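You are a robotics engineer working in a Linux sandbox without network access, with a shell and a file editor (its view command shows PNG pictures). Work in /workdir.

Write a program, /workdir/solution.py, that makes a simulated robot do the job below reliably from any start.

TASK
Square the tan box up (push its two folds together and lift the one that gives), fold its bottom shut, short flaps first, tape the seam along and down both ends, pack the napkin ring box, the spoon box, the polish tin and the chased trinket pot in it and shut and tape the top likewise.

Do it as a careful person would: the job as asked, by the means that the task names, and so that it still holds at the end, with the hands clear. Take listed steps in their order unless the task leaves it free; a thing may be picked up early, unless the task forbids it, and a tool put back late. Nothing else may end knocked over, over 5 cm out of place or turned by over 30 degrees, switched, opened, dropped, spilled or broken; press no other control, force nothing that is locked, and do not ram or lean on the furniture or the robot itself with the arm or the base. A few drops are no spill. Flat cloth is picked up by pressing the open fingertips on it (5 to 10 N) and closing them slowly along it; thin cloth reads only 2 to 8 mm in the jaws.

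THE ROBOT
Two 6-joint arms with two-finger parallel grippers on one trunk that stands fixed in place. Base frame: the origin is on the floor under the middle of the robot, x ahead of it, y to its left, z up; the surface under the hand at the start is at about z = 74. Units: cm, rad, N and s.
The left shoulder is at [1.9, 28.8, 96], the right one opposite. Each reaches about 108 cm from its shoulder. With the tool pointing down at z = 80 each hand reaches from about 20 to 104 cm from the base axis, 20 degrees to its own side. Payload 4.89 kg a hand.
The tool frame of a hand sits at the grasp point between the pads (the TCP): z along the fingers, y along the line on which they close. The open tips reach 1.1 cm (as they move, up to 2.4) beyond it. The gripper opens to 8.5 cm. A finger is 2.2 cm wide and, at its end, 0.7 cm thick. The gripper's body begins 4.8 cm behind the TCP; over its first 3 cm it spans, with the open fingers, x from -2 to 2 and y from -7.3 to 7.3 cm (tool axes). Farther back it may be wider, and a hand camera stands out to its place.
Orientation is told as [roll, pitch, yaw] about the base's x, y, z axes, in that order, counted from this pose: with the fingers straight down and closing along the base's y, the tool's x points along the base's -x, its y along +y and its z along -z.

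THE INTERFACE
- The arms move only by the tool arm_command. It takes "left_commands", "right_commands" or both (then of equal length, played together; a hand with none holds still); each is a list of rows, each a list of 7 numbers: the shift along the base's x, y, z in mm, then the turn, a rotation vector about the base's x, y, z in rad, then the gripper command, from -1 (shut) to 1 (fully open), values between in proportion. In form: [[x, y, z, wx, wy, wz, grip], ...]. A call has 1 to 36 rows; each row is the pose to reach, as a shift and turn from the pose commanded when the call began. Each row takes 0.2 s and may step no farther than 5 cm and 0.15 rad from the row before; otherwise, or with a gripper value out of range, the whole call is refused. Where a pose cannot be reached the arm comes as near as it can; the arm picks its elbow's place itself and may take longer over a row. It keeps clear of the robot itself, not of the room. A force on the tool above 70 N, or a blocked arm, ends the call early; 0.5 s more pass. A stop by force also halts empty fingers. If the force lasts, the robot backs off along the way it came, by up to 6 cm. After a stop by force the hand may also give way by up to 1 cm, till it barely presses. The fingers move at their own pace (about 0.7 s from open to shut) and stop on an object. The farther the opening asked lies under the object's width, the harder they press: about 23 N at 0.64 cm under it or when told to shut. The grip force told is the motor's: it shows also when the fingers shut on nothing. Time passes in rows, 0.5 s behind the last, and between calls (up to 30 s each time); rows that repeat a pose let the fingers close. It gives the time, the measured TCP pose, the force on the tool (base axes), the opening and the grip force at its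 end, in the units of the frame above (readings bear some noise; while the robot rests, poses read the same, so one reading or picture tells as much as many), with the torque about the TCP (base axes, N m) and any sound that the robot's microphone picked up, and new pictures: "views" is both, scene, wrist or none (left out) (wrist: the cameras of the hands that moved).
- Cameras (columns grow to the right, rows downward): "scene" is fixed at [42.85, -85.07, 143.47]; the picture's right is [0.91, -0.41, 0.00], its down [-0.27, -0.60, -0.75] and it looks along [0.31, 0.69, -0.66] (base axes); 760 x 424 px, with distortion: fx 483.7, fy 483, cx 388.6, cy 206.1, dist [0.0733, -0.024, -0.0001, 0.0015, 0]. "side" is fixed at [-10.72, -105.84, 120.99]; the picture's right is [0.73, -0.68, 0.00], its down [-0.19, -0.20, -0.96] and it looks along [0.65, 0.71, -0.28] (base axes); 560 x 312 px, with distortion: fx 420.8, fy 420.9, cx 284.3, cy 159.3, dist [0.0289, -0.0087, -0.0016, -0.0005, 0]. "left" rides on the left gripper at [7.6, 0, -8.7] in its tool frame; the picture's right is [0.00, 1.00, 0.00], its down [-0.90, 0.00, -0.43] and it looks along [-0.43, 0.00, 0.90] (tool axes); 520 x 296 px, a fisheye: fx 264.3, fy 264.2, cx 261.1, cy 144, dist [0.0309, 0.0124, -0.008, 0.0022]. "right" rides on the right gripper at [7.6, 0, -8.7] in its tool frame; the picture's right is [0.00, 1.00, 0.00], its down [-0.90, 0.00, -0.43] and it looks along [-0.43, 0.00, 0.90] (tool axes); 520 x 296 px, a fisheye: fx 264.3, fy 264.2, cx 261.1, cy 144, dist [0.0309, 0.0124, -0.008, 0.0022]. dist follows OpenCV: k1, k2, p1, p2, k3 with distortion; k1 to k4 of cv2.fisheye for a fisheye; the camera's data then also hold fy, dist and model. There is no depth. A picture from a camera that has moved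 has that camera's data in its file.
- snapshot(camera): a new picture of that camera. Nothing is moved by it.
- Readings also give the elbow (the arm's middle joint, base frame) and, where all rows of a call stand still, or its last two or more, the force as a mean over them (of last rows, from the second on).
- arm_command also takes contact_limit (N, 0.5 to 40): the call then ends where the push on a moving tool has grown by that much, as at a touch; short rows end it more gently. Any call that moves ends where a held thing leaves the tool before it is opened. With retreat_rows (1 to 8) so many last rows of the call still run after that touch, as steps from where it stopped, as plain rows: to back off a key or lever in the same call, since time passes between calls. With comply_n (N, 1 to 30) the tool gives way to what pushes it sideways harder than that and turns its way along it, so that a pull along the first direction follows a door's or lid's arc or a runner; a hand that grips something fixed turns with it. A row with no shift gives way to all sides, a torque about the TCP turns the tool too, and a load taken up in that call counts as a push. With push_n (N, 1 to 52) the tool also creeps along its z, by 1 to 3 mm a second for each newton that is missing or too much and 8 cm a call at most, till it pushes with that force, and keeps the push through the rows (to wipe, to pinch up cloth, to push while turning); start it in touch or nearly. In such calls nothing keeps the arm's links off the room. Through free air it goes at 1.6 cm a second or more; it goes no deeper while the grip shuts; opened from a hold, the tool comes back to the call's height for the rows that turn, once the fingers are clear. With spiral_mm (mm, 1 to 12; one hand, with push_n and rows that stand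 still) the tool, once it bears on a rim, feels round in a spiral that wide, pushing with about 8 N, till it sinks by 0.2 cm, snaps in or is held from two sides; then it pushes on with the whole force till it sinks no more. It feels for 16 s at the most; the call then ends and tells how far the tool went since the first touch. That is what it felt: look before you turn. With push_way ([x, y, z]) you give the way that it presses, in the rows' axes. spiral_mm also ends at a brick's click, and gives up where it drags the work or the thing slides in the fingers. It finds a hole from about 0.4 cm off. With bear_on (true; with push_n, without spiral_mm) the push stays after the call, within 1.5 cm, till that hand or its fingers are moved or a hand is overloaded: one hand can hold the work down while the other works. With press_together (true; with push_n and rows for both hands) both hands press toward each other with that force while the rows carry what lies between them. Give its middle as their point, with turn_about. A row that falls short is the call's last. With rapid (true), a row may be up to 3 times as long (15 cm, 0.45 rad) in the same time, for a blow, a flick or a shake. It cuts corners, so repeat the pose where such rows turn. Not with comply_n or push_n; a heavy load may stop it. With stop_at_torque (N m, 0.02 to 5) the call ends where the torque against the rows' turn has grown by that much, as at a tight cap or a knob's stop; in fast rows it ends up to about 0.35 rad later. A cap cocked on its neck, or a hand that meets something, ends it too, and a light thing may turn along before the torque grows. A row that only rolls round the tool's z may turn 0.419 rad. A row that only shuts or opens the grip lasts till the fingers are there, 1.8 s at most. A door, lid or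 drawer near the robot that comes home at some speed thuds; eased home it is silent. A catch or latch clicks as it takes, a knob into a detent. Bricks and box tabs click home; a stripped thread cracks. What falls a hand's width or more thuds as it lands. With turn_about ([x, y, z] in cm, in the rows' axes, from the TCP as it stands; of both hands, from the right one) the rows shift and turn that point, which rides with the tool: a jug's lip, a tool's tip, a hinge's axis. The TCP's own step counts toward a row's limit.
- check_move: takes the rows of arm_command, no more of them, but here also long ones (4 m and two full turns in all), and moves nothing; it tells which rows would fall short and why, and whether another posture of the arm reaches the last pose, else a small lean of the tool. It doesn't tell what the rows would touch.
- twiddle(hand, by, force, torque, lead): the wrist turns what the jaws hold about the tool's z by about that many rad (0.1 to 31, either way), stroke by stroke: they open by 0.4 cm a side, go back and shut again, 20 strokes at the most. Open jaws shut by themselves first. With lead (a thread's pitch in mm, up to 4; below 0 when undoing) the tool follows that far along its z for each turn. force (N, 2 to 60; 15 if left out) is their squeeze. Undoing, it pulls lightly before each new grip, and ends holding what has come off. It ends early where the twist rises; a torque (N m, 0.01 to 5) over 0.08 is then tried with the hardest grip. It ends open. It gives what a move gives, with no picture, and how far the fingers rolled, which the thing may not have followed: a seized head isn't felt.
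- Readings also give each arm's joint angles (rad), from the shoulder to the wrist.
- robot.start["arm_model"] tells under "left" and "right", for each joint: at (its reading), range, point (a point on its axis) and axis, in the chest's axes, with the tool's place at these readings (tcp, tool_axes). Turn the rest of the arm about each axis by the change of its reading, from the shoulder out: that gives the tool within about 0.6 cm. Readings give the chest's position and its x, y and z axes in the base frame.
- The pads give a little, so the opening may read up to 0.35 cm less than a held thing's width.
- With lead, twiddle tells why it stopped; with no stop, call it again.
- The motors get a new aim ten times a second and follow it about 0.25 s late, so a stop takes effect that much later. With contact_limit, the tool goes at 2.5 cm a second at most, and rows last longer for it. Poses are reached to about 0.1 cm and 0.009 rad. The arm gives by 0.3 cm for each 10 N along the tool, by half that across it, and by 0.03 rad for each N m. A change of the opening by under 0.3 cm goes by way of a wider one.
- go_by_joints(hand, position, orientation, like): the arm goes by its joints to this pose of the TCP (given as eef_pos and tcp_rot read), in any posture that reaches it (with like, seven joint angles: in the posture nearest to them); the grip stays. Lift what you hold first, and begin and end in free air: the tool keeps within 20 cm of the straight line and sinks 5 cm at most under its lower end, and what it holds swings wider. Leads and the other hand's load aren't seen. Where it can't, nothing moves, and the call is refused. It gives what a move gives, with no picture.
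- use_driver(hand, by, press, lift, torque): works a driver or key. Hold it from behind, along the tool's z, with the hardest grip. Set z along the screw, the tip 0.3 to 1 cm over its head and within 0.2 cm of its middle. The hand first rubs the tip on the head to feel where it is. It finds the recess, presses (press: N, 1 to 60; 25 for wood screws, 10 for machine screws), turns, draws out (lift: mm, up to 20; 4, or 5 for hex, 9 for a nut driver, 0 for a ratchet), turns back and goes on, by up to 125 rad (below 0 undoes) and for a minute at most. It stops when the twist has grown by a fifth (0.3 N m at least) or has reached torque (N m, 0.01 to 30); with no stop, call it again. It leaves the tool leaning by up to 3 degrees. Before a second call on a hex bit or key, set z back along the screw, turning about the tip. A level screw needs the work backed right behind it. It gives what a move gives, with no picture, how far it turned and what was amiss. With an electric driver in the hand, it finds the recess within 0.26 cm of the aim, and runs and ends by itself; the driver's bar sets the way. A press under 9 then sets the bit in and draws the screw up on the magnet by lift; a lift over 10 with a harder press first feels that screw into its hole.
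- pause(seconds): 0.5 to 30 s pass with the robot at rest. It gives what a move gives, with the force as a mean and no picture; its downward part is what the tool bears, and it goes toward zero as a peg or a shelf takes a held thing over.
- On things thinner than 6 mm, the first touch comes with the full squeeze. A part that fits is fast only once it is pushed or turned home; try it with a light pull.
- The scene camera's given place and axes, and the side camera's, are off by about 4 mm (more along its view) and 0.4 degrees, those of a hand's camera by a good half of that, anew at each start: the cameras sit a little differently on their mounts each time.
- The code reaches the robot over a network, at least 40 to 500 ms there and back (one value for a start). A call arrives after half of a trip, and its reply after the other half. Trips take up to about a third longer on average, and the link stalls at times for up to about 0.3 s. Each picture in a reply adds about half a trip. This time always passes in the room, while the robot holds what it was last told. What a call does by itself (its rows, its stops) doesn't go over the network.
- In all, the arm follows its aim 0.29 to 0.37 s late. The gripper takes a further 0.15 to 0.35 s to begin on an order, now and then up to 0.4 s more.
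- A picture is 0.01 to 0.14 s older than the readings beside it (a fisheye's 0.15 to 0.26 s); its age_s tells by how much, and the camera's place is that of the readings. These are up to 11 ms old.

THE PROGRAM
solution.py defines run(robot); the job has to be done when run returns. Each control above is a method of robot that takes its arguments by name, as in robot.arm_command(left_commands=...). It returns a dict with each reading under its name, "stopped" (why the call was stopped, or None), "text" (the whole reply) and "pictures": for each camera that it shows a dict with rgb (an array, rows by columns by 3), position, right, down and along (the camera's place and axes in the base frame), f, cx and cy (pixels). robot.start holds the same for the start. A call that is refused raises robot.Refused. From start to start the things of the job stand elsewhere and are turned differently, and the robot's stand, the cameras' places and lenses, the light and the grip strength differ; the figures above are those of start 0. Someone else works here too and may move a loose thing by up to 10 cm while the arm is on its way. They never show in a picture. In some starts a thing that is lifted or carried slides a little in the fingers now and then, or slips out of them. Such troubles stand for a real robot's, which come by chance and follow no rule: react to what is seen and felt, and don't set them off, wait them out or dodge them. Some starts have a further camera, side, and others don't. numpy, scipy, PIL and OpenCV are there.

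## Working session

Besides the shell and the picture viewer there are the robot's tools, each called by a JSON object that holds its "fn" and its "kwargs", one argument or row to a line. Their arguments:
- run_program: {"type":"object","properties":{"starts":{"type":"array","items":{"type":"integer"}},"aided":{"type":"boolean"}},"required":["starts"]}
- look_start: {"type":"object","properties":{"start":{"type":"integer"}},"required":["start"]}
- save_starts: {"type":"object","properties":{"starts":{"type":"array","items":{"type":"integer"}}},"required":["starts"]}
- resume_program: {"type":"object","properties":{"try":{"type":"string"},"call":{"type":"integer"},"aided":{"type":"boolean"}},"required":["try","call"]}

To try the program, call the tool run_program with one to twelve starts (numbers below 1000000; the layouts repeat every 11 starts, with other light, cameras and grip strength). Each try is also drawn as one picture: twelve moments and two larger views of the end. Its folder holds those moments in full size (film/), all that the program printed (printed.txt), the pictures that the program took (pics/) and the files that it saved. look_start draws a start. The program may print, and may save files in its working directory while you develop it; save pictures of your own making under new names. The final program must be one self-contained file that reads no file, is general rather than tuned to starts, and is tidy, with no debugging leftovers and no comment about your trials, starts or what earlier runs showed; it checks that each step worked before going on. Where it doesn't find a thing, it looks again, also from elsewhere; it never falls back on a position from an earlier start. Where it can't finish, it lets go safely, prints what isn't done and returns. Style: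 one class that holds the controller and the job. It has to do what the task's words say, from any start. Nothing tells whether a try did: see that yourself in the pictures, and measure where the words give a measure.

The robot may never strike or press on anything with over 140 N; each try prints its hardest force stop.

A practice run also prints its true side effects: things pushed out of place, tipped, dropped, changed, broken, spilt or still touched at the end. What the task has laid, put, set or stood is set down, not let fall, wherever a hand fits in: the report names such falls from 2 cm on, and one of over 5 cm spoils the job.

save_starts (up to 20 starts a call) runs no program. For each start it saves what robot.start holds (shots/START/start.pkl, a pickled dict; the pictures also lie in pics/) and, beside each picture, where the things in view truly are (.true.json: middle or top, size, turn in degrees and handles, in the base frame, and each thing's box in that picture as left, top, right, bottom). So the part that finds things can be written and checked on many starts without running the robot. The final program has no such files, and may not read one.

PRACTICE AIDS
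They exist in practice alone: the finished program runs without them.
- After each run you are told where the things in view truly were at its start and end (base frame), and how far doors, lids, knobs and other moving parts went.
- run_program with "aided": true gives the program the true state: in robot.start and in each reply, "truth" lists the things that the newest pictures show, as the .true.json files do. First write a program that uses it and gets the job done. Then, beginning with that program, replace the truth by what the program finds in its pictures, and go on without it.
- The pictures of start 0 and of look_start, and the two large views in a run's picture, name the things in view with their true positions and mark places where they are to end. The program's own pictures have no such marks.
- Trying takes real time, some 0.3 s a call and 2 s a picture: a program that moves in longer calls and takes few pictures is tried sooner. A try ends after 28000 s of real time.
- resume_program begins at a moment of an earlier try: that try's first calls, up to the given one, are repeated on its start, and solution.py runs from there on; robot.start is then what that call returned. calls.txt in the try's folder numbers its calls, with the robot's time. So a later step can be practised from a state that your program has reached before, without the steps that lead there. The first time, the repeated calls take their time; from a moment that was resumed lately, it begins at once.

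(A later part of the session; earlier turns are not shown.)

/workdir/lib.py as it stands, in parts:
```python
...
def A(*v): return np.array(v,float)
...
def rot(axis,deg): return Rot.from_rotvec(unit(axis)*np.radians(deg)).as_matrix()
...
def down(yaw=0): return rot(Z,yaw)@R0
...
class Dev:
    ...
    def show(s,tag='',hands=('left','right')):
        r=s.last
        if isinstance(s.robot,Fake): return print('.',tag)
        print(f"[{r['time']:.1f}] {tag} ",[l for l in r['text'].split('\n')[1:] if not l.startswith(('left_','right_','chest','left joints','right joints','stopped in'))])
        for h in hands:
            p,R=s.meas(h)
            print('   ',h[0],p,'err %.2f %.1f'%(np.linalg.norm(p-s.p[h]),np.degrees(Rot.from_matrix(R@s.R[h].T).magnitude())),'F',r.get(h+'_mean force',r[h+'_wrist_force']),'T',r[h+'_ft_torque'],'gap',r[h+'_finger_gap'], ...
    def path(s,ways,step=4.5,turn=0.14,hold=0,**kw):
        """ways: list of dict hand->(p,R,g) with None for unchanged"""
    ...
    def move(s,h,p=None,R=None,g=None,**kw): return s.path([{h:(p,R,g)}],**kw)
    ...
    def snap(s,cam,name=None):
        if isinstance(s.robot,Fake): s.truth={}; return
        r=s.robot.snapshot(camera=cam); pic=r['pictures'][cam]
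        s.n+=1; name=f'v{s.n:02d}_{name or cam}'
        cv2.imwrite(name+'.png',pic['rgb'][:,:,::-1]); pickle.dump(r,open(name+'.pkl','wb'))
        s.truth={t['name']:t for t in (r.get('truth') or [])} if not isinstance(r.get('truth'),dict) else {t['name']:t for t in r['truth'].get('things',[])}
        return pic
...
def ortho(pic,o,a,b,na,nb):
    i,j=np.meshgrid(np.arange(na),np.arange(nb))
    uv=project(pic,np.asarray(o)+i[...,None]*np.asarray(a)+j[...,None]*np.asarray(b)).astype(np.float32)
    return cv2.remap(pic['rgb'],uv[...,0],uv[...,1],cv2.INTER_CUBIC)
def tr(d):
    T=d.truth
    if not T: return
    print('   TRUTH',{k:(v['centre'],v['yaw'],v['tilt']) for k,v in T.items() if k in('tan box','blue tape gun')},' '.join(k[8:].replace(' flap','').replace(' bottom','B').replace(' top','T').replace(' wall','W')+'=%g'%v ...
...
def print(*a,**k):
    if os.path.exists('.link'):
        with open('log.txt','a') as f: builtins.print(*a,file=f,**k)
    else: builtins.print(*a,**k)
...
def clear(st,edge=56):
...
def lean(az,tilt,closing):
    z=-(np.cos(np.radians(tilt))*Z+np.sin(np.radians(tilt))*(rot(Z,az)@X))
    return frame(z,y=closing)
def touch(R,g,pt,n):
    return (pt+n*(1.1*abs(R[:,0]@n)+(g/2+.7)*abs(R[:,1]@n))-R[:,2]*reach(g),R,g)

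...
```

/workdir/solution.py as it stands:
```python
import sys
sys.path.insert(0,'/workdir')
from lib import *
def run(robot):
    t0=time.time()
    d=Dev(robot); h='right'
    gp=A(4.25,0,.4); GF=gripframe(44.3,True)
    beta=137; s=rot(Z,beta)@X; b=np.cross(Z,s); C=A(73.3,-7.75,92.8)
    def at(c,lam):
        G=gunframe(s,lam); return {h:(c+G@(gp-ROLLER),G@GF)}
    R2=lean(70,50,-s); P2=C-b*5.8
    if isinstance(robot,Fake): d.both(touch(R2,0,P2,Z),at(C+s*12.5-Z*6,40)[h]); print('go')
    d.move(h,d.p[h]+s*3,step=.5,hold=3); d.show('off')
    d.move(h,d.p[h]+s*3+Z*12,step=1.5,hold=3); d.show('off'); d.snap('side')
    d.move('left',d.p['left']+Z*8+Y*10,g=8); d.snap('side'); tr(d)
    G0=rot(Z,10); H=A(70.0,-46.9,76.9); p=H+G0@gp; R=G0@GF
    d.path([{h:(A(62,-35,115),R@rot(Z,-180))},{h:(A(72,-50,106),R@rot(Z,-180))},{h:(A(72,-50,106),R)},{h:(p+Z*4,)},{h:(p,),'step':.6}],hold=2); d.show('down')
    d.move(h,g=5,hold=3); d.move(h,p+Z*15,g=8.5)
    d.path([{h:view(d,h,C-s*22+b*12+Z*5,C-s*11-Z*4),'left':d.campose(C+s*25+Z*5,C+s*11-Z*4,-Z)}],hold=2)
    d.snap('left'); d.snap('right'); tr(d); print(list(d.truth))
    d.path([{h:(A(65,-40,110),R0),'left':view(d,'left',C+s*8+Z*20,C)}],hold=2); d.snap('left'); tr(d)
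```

View /workdir/dev/m.png

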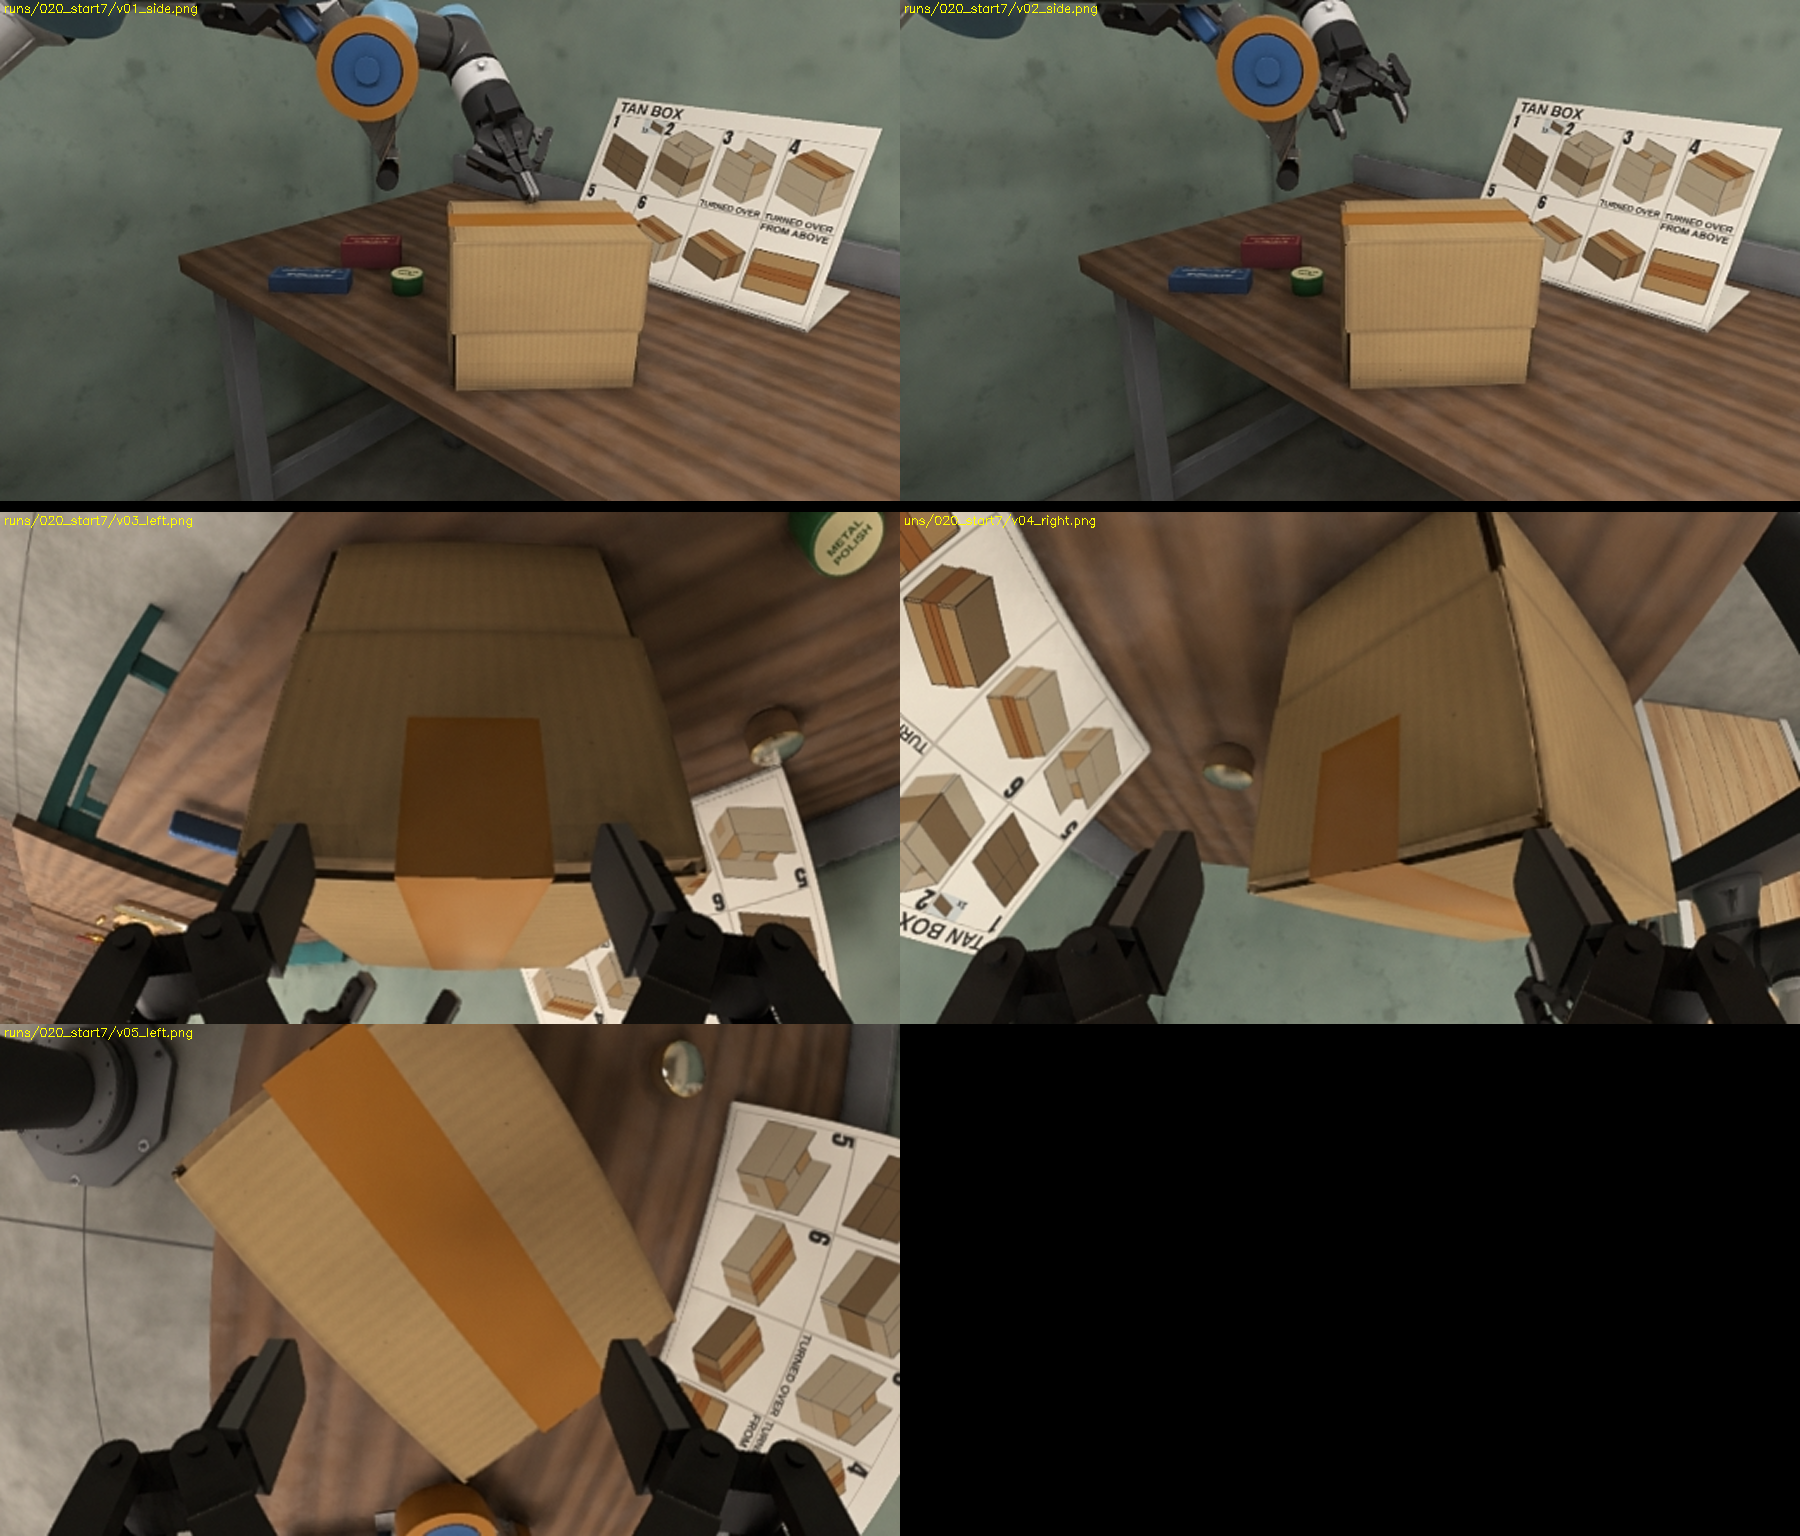

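```bash
cd /workdir && for k in 006 007 008; do echo == $k; tail -n +6 runs/${k}_start7/solution.py; cat runs/${k}_start7/log.txt 2>/dev/null| cut -c1-150 | sed 's/ T \[.*//' | head -60; done
```

```text
== 006
    d=Dev(robot)
    d.move('left',A(76.5,11,78),down(-90))
    d.both((A(76.5,10.2,75.95),),(A(76.5,-30.0,75.95),),step=.5); d.show()
    d.move('right',d.p['right']+A(0,3,0),step=.15,contact_limit=6); d.show()
    for k in range(7):
        d.move('right',d.p['right']+A(0,.35,0.1),step=.1,hold=3); d.show(); d.snap('side'); tr(d)
        if d.truth['tan box left wall']['now']>5 or d.last['stopped']: break
    print(time.time()-t0)
[36.8]   []
    l [76.51 10.15 75.89] err 0.08 0.2 F [0.1, 0.9, 0.3]
    r [ 76.46 -29.98  76.03] err 0.09 0.1 F [-0.2, 0.0, 0.4]
STOP stopped in row 11 (right hand): the force on the tool changed by as much as was asked; the
[39.8]   []
    l [76.55 10.34 75.93] err 0.15 0.3 F [0.5, 1.3, 0.8]
    r [ 76.45 -28.81  75.97] err 0.00 0.0 F [0.8, -0.2, -1.0]
[42.1]   []
    l [76.54 10.5  75.91] err 0.31 0.5 F [0.17, 5.05, 0.06]
    r [ 76.45 -28.65  75.99] err 0.21 0.2 F [0.03, -5.58, 0.35]
   TRUTH {'tan box': ([76.5, -1.6, 74.2], -90.0, 0), 'blue tape gun': ([78.9, -43.6, 76.9], 10.0, 0)} leftW=2 rightW=2
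[44.8]   []
    l [76.58 10.67 75.93] err 0.48 0.7 F [-0.65, 8.97, 0.2]
    r [ 76.44 -28.49  76.11] err 0.38 0.4 F [0.29, -9.2, -0.34]
   TRUTH {'tan box': ([76.5, -1.4, 74.2], -90.0, 0), 'blue tape gun': ([78.9, -43.6, 76.9], 10.0, 0)} leftW=2 rightW=2
[47.6]   []
    l [76.59 10.81 75.94] err 0.62 0.8 F [-0.36, 12.46, 0.19]
    r [ 76.53 -28.33  76.16] err 0.59 0.5 F [0.33, -12.78, -0.06]
   TRUTH {'tan box': ([76.6, -1.3, 74.2], -90.0, 0), 'blue tape gun': ([78.9, -43.6, 76.9], 10.0, 0)} leftW=2 rightW=2
[50.3]   []
    l [76.62 10.97 75.93] err 0.78 1.0 F [-0.39, 16.96, 0.7]
    r [ 76.47 -28.15  76.24] err 0.75 0.7 F [0.45, -17.67, -0.15]
   TRUTH {'tan box': ([76.6, -1.1, 74.2], -90.0, 0)} leftW=2 rightW=2
[53.0]   []
    l [76.63 11.19 75.93] err 1.00 1.3 F [-0.25, 22.42, 1.29]
    r [ 76.54 -27.9   76.44] err 0.85 1.0 F [0.29, -22.97, -0.06]
   TRUTH {'tan box': ([76.6, -0.9, 74.3], -90.0, 1)} leftW=2 rightW=2
[55.8]   []
    l [76.68 11.37 75.92] err 1.18 1.5 F [-0.15, 27.26, 1.13]
    r [ 76.52 -27.72  76.62] err 1.01 1.2 F [-0.08, -28.3, 0.37]
   TRUTH {'tan box': ([76.6, -0.7, 74.4], -90.0, 1)} leftW=2 rightW=2
[58.5]   []
    l [76.69 11.51 75.94] err 1.32 1.7 F [-0.24, 31.63, 1.44]
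    r [ 76.57 -27.52  76.7 ] err 1.17 1.5 F [0.05, -33.27, 1.27]
   TRUTH {'tan box': ([76.7, -0.5, 74.2], -90.0, 0)} leftW=4.7 rightW=4.7
53.63506507873535
== 007
    d=Dev(robot)
    d.p['left']=A(76.5,10.2,75.95); d.R['left']=down(-90); d.R['right']=down(90); d.p['right']=A(76.45,-28.81+2.45,76.67)
    d.g={'left':6,'right':6}
    prev=5
    for a in (15,30,60,90):
        W=[]
        for b in np.linspace(prev,a,6)[1:]:
            t=np.clip((b-40)*.5,0,30); piv=A(76.5,9.1,74.1)
            r=np.radians(b)
            W.append({'right':(A(76.5,-28.9+15-15*np.cos(r)+min(2.5,14/b),75.95+15*np.sin(r)-min(1.5,r*5)),),
              'left':(piv+rot(X,-t)@(A(76.5,10.2,75.95)-piv)+Z*2.2*np.sin(np.radians(t)),rot(X,-t)@down(-90))})
        prev=a
        d.path(W,step=.5,hold=3); d.show(a); d.snap('side'); tr(d)
    d.move('right',d.p['right']+A(0,-3,0),step=.5,hold=3);  d.show(); d.snap('side'); tr(d)
    d.move('right',d.p['right']+A(0,-7,-2),step=.5,hold=3);  d.show(); d.snap('side'); tr(d)
    print(time.time()-t0)
[61.4] 15  []
    l [76.6  10.91 75.91] err 0.72 0.9 F [-0.09, 15.19, 0.66]
    r [ 76.53 -27.96  78.59] err 0.51 0.6 F [-0.19, -14.45, 0.91]
   TRUTH {'tan box': ([76.6, -1.2, 74.2], -90.0, 0)} leftW=12 rightW=12
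[65.4] 30  []
    l [76.59 10.89 75.89] err 0.70 0.8 F [-0.12, 14.22, 0.1]
    r [ 76.45 -26.97  81.97] err 0.55 0.5 F [-0.25, -13.7, 3.5]
   TRUTH {'tan box': ([76.6, -1.3, 74.2], -90.0, 0)} leftW=25.8 rightW=25.8
[71.2] 60  []
    l [76.54 10.71 76.05] err 0.22 0.3 F [0.06, 1.9, -0.13]
    r [ 76.46 -21.3   87.37] err 0.16 0.2 F [-0.4, -3.2, 0.92]
   TRUTH {'tan box': ([76.5, -1.8, 74.4], -90.0, 1)} leftW=62.8 rightW=62.8
[77.2] 90  []
    l [76.53 11.06 76.32] err 0.20 0.3 F [-0.08, 3.96, -1.26]
    r [ 76.55 -13.86  89.32] err 0.18 0.1 F [0.05, -4.03, 0.25]
   TRUTH {'tan box': ([76.5, -1.8, 74.8], -90.0, 3)} leftW=94.5 rightW=94.5
[80.3]   []
    l [76.53 10.99 76.29] err 0.12 0.4 F [-0.13, 1.16, -1.2]
    r [ 76.54 -16.91  89.43] err 0.17 0.2 F [0.09, -0.98, 0.31]
   TRUTH {'tan box': ([76.5, -1.9, 74.9], -90.0, 1)} leftW=81.6 rightW=81.6
[85.2]   []
    l [76.53 10.99 76.32] err 0.14 0.4 F [-0.06, 0.2, 0.08]
    r [ 76.61 -23.82  87.32] err 0.19 0.2 F [0.0, -0.36, 0.23]
   TRUTH {'tan box': ([76.6, -1.8, 74.2], -90.0, 0)} leftW=50 rightW=50
49.51494836807251
== 008
    d=Dev(robot)
    RL=rot(Y,-50)@R0
    d.path([{'left':(A(76.5,16,90),None,0)},{'left':(A(58,10,90),RL)},{'left':(A(58,0,78),)},{'left':(A(63.8,0,77.5),)}])
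    d.move('left',A(63.8,0,74),contact_limit=6,step=.4); d.move('left',d.p['left']-Z*.2); d.show()
    def at(b):
        r=np.radians(b); t=np.clip(b-85,0,80)*0
        return A(76.5,-12.8-15*np.cos(r)-1.4+np.clip((b-110)/40,0,1)*.3,74.4+15*np.sin(r)+np.clip((b-90)/30,0,1)*1.5)
    prev=50
    for a,back in ((110,55),(130,60),(150,65),(165,70)):
        d.path([{'right':(at(b),)} for b in np.linspace(prev,a,14)[1:]],hold=4); d.show(a); d.snap('side'); tr(d)
        d.path([{'right':(at(b),)} for b in np.linspace(a,back,14)[1:]],hold=4); d.show(back); d.snap('side'); tr(d)
        prev=back
        if max(d.truth.get('tan box right wall',{}).get('now',0),d.truth.get('tan box left wall',{}).get('now',0))>84: break
    robot.pause(seconds=20); d.snap('side'); tr(d)
    print(time.time()-t0)
STOP stopped in row 5 (left hand): the force on the tool changed by as much as was asked; the c
[93.4]   []
    l [63.75  0.03 76.69] err 0.19 0.2 F [-0.9, 2.1, 5.0]
    r [ 76.58 -23.85  87.33] err 0.01 0.0 F [1.0, -0.9, 0.6]
[97.7] 110  []
    l [63.72  0.02 76.71] err 0.22 0.2 F [0.02, 0.99, 3.56]
    r [76.49 -8.72 90.65] err 1.21 0.6 F [-3.56, 3.22, 21.91]
   TRUTH {'tan box': ([76.4, -0.2, 74.2], -89.0, 0)} leftW=104.1 rightW=104.1
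[102.4] 55  []
    l [63.72  0.02 76.71] err 0.22 0.0 F [-1.05, 1.64, 4.67]
    r [ 76.5  -22.77  86.89] err 0.21 0.2 F [1.33, -2.21, 2.23]
   TRUTH {'tan box': ([76.4, -0.2, 74.2], -89.0, 0)} leftW=45.9 rightW=45.9
STOP stopped in row 16 (right hand): the held thing left the tool; the commanded pose is now th
[106.7] 130  []
    l [63.74 -0.03 76.72] err 0.24 0.2 F [-1.1, 0.15, 4.89]
    r [76.52 -4.79 87.44] err 0.00 0.0 F [-2.01, 6.0, 12.68]
   TRUTH {'tan box': ([76.6, -0.5, 74.2], -89.0, 0)} leftW=126.5 rightW=126.5
[111.4] 60  []
    l [63.74 -0.03 76.73] err 0.25 0.2 F [0.29, 0.49, 0.48]
    r [ 76.52 -21.64  87.37] err 0.07 0.1 F [0.13, 0.07, -0.24]
   TRUTH {'tan box': ([76.6, -0.4, 74.2], -89.0, 0)} leftW=68.9 rightW=68.9
[116.9] 150  []
    l [63.71 -0.06 76.72] err 0.26 0.3 F [-0.05, -0.17, -0.13]
    r [76.79 -1.06 84.68] err 1.32 0.4 F [-2.45, -9.56, 24.46]
   TRUTH {'tan box': ([77.2, 2.8, 74.2], -88.0, 0)} leftW=135 rightW=135
STOP stopped in row 3 (right hand): the held thing left the tool; the commanded pose is now the
[118.7] 65  []
    l [63.72 -0.09 76.72] err 0.27 0.1 F [0.3, -0.3, 0.3]
    r [76.62 -2.09 84.89] err 0.00 0.0 F [1.1, -1.2, 0.3]
   TRUTH {'tan box': ([77.2, 3.1, 74.2], -89.0, 0)} leftW=130.4 rightW=130.4
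   TRUTH {'tan box': ([77.2, 3.2, 74.2], -89.0, 0)} leftW=130.3 rightW=130.3
81.27765727043152
```

```bash
cd /workdir && cat > solution.py <<'E'
import sys
sys.path.insert(0,'/workdir')
from lib import *
def run(robot):
    t0=time.time()
    d=Dev(robot)
    beta=136; s=rot(Z,beta)@X; b=np.cross(Z,s); C=A(73.1,-8.05,92.8)
    RL=lean(beta,45,-b)
    d.path([{'right':(A(70,-35,110),None,4),'left':touch(RL,8.5,C+s*7+Z*9,Z)}]); d.snap('side'); tr(d)
    for n in (1,3,6):
        d.path([{'left':touch(RL,8.5,C+s*7-Z*.8,Z)}],step=1.5); d.show(n,['left'])
        t1=time.time()
        for k in range(n): robot.pause(seconds=10)
        print(time.time()-t1)
        d.move('left',hold=4); d.show(n,['left'])
        d.path([{'left':touch(RL,8.5,C+s*7+Z*7,Z)}],step=1.5,hold=3); d.snap('side'); tr(d)
    robot.pause(seconds=20); d.snap('side'); tr(d)
E
```

```text
(no output)
```

{"fn": "resume_program", "kwargs": {
  "try": "017_start7",
  "call": 118,
  "aided": true
}}

```text
start 7: the program ran to its end; ended at 393 s after 29 calls; force stops 0; side effects: none; picture: runs/021_start7/film.png
truly, at the start (base frame, cm): tan box middle [76.5, -2.5, 74.2], turned -90.0 degrees; napkin ring box middle [79.1, 32.4, 76.2], turned 133.0 degrees; tan box inside top [71.5, -2.5, 81.8], turned -90.0 degrees; spoon box middle [65.6, 31.2, 75.3], turned 130.0 degrees; polish tin middle [75.6, 16.8, 75.5], turned 123.0 degrees; chased trinket pot middle [95.1, 10.9, 75.9], turned -151.0 degrees; tan box right bottom flap middle [67.5, -21.0, 74.4], turned to -0.0 degrees (shut 90.0, open 0.0); tan box back bottom flap middle [67.1, -17.5, 75.1], turned to 0.0 degrees (shut 90.0, open 0.0); tan box right wall middle [76.5, -21.0, 74.4], turned to 2.0 degrees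 (shut 90.0, open 0.0); tan box back wall middle [76.5, -17.5, 75.1], turned to 178.0 degrees (shut 90.0, open 0.0); tan box right top flap middle [85.5, -21.0, 74.4], turned to -0.0 degrees (shut 90.0, open 0.0); blue tape gun middle [78.9, -43.6, 76.9], turned 10.0 degrees; tan box back top flap middle [85.9, -17.5, 75.1], turned to 0.0 degrees (shut 90.0, open 0.0); tan box front bottom flap middle [67.1, -2.5, 74.2], turned to 0.0 degrees (shut 90.0, open 0.0); tan box left bottom flap middle [67.5, 1.0, 74.8], turned to 0.0 degrees (shut 90.0, open 0.0); tan box left wall middle [76.5, 1.0, 74.8], turned to 2.0 degrees (shut 90.0, open 0.0)
truly, at the end (base frame, cm): tan box middle [67.7, -13.6, 87.1], turned -43.0 degrees; napkin ring box middle [79.1, 32.4, 76.2], turned 133.0 degrees; spoon box middle [65.6, 31.2, 75.3], turned 130.0 degrees; polish tin middle [75.7, 19.5, 75.5], turned 119.0 degrees; chased trinket pot middle [95.1, 10.9, 75.9], turned -151.0 degrees; tan box left bottom flap middle [67.6, -2.9, 92.5], turned to 87.3 degrees (shut 90.0, open 0.0); tan box front bottom flap middle [69.8, -11.3, 95.0], turned to 53.2 degrees (shut 90.0, open 0.0); tan box back bottom flap middle [76.2, -4.6, 95.0], turned to 53.1 degrees (shut 90.0, open 0.0); tan box left wall middle [64.8, -0.3, 87.1], turned to 89.8 degrees (shut 90.0, open 0.0); tan box right bottom flap middle [78.4, -13.0, 92.5], turned to 87.3 degrees (shut 90.0, open 0.0); tan box back wall middle [78.3, -2.4, 87.1], turned to 90.2 degrees (shut 90.0, open 0.0); tan box left top flap middle [64.8, -0.3, 78.2], turned to 0.0 degrees (shut 90.0, open 0.0); tan box right wall middle [81.1, -15.6, 87.1], turned to 89.8 degrees (shut 90.0, open 0.0); tan box back top flap middle [78.2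, -2.4, 77.8], turned to 1.3 degrees (shut 90.0, open 0.0); tan box front top flap middle [67.7, -13.5, 77.8], turned to 1.0 degrees (shut 90.0, open 0.0); tan box right top flap middle [81.1, -15.6, 78.2], turned to -0.0 degrees (shut 90.0, open 0.0)
truly, parts that move: tan box right bottom flap turns from 90 (shut) to 0 (open) degrees: -0 at the start, -0 to 90 on the way, 87.3 at the end; tan box back bottom flap turns from 90 (shut) to 0 (open) degrees: 0 at the start, 0 to 90.3 on the way, 53.1 at the end; tan box right wall turns from 90 (shut) to 0 (open) degrees: 2 at the start, 2 to 90.2 on the way, 89.8 at the end; tan box back wall turns from 90 (shut) to 0 (open) degrees: 178 at the start, 89.8 to 178 on the way, 90.2 at the end; tan box right top flap turns from 90 (shut) to 0 (open) degrees: -0 at the start, -0 to -0 on the way, -0 at the end; tan box back top flap turns from 90 (shut) to 0 (open) degrees: 0 at the start, 0 to 1.3 on the way, 1.3 at the end; tan box front bottom flap turns from 90 (shut) to 0 (open) degrees: 0 at the start, 0 to 90.3 on the way, 53.2 at the end; tan box left bottom flap turns from 90 (shut) to 0 (open) degrees: 0 at the start, 0 to 90 on the way, 87.3 at the end
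```

```bash
cd /workdir && cat runs/021*/log.txt; nproc
```

```text
   TRUTH {'tan box': ([67.8, -13.6, 87.1], -44.0, 90)} backB=52.7 frontB=52.6 leftB=87.4 leftW=90.2 rightB=87.4 rightW=90.2
[241.4] 1  []
    l [67.27 -2.84 94.51] err 1.00 0.5 F [0.9, -0.5, 13.4] T [-0.06, 0.04, 0.01] gap 8.68 2.6
7.492526054382324
[254.1] 1  []
    l [67.21 -2.81 94.45] err 0.96 0.5 F [1.73, -1.59, 12.28] T [-0.01, 0.0, 0.0] gap 8.68 3.0
STOP stopped in row 5 (left hand): the held thing left the tool; the commanded pose is now the measured one
   TRUTH {'tan box': ([67.7, -13.7, 87.1], -43.0, 90)} backB=52.6 backT=0.7 frontB=52.6 frontT=0.7 leftB=87.3 leftW=89.7 rightB=87.3 rightW=89.7
[260.2] 3  []
    l [67.42 -2.72 94.29] err 0.74 0.5 F [0.8, -0.9, 14.7] T [-0.06, 0.05, 0.01] gap 8.69 3.5
24.17598295211792
[294.5] 3  []
    l [67.41 -2.72 94.28] err 0.73 0.5 F [0.48, -0.64, 14.57] T [-0.02, 0.04, 0.01] gap 8.69 3.7
STOP stopped in row 5 (left hand): the held thing left the tool; the commanded pose is now the measured one
   TRUTH {'tan box': ([67.7, -13.6, 87.1], -43.0, 90)} backB=53.1 backT=0.9 frontB=53.2 frontT=0.9 leftB=87.4 leftW=89.7 rightB=87.3 rightW=89.7
[300.7] 6  []
    l [67.49 -2.73 94.3 ] err 0.75 0.5 F [1.5, -3.0, 14.4] T [-0.05, 0.01, -0.02] gap 8.66 3.1
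51.282774448394775
[367.2] 6  []
    l [67.48 -2.69 94.29] err 0.74 0.5 F [0.63, -1.31, 14.93] T [-0.02, 0.04, 0.0] gap 8.66 2.9
STOP stopped in row 5 (left hand): the held thing left the tool; the commanded pose is now the measured one
   TRUTH {'tan box': ([67.7, -13.6, 87.1], -43.0, 90)} backB=53.1 backT=1.3 frontB=53.2 frontT=1 leftB=87.3 leftW=89.8 rightB=87.3 rightW=89.8
   TRUTH {'tan box': ([67.7, -13.6, 87.1], -43.0, 90)} backB=53.1 backT=1.3 frontB=53.2 frontT=1 leftB=87.3 leftW=89.8 rightB=87.3 rightW=89.8
2
```

```bash
cd /workdir && cat > /tmp/k.py <<'E'
import sys; sys.path.insert(0,'/workdir')
from lib import *
def clamp(h,c,yaw,pitch,tilt):
    s=1 if h=='left' else -1
    P=rot(Z,yaw)@rot(Y,-pitch); R=P@rot(X,-tilt*s)@down(-90*s)
    return (c+P@Y*s*13-R@A(-1.1,0,1.87),R,6)
for c in (A(76,-9,80),A(76,-9,92)):
 for yaw in (0,15,30,45):
  o=[]
  for h in ('left','right'):
    ok=[]
    for p in range(-60,81,5):
        cl=clear({h:clamp(h,c,yaw,p,30)},edge=55)
        if h[0]+'lim' in cl and cl[h[0]+'lim']>.15 and cl[h[0]+'tab']>1: ok.append(p)
    o.append((min(ok),max(ok)) if ok else None)
  print(c,yaw,o)
r=pickle.load(open('runs/018_start7/v02_side.pkl','rb')); pic=r['pictures']['side']
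s=rot(Z,136)@X; b=np.cross(Z,s); R=lean(136,45,-b); p=A(67.03,-2.51,94.68)
im=ortho(pic,p+R@A(-12,0,-26),R[:,0]/30,R[:,2]/30,750,900)[:,:,::-1].copy()
for x in range(-12,13,2): cv2.line(im,((x+12)*30,0),((x+12)*30,900),(0,255,255) if x==0 else (200,200,200),1); cv2.putText(im,str(x),((x+12)*30,15),0,.5,(0,0,255),1)
for z in range(-26,4,2): cv2.line(im,(0,(z+26)*30),(750,(z+26)*30),(0,255,255) if z==0 else (200,200,200),1); cv2.putText(im,str(z),(0,(z+26)*30),0,.5,(0,0,255),1)
cv2.imwrite('dev/m.png',im)
E
python3 /tmp/k.py
```

```text
[76. -9. 80.] 0 [(-40, 65), (-50, 65)]
[76. -9. 80.] 15 [(-60, 65), (-30, 65)]
[76. -9. 80.] 30 [(-60, 75), (-15, 70)]
[76. -9. 80.] 45 [(-60, 75), (5, 65)]
[76. -9. 92.] 0 [(-35, 80), (-45, 80)]
[76. -9. 92.] 15 [(-60, 80), (-25, 80)]
[76. -9. 92.] 30 [(-60, 80), (-5, 75)]
[76. -9. 92.] 45 [(-60, 80), (10, 65)]
```

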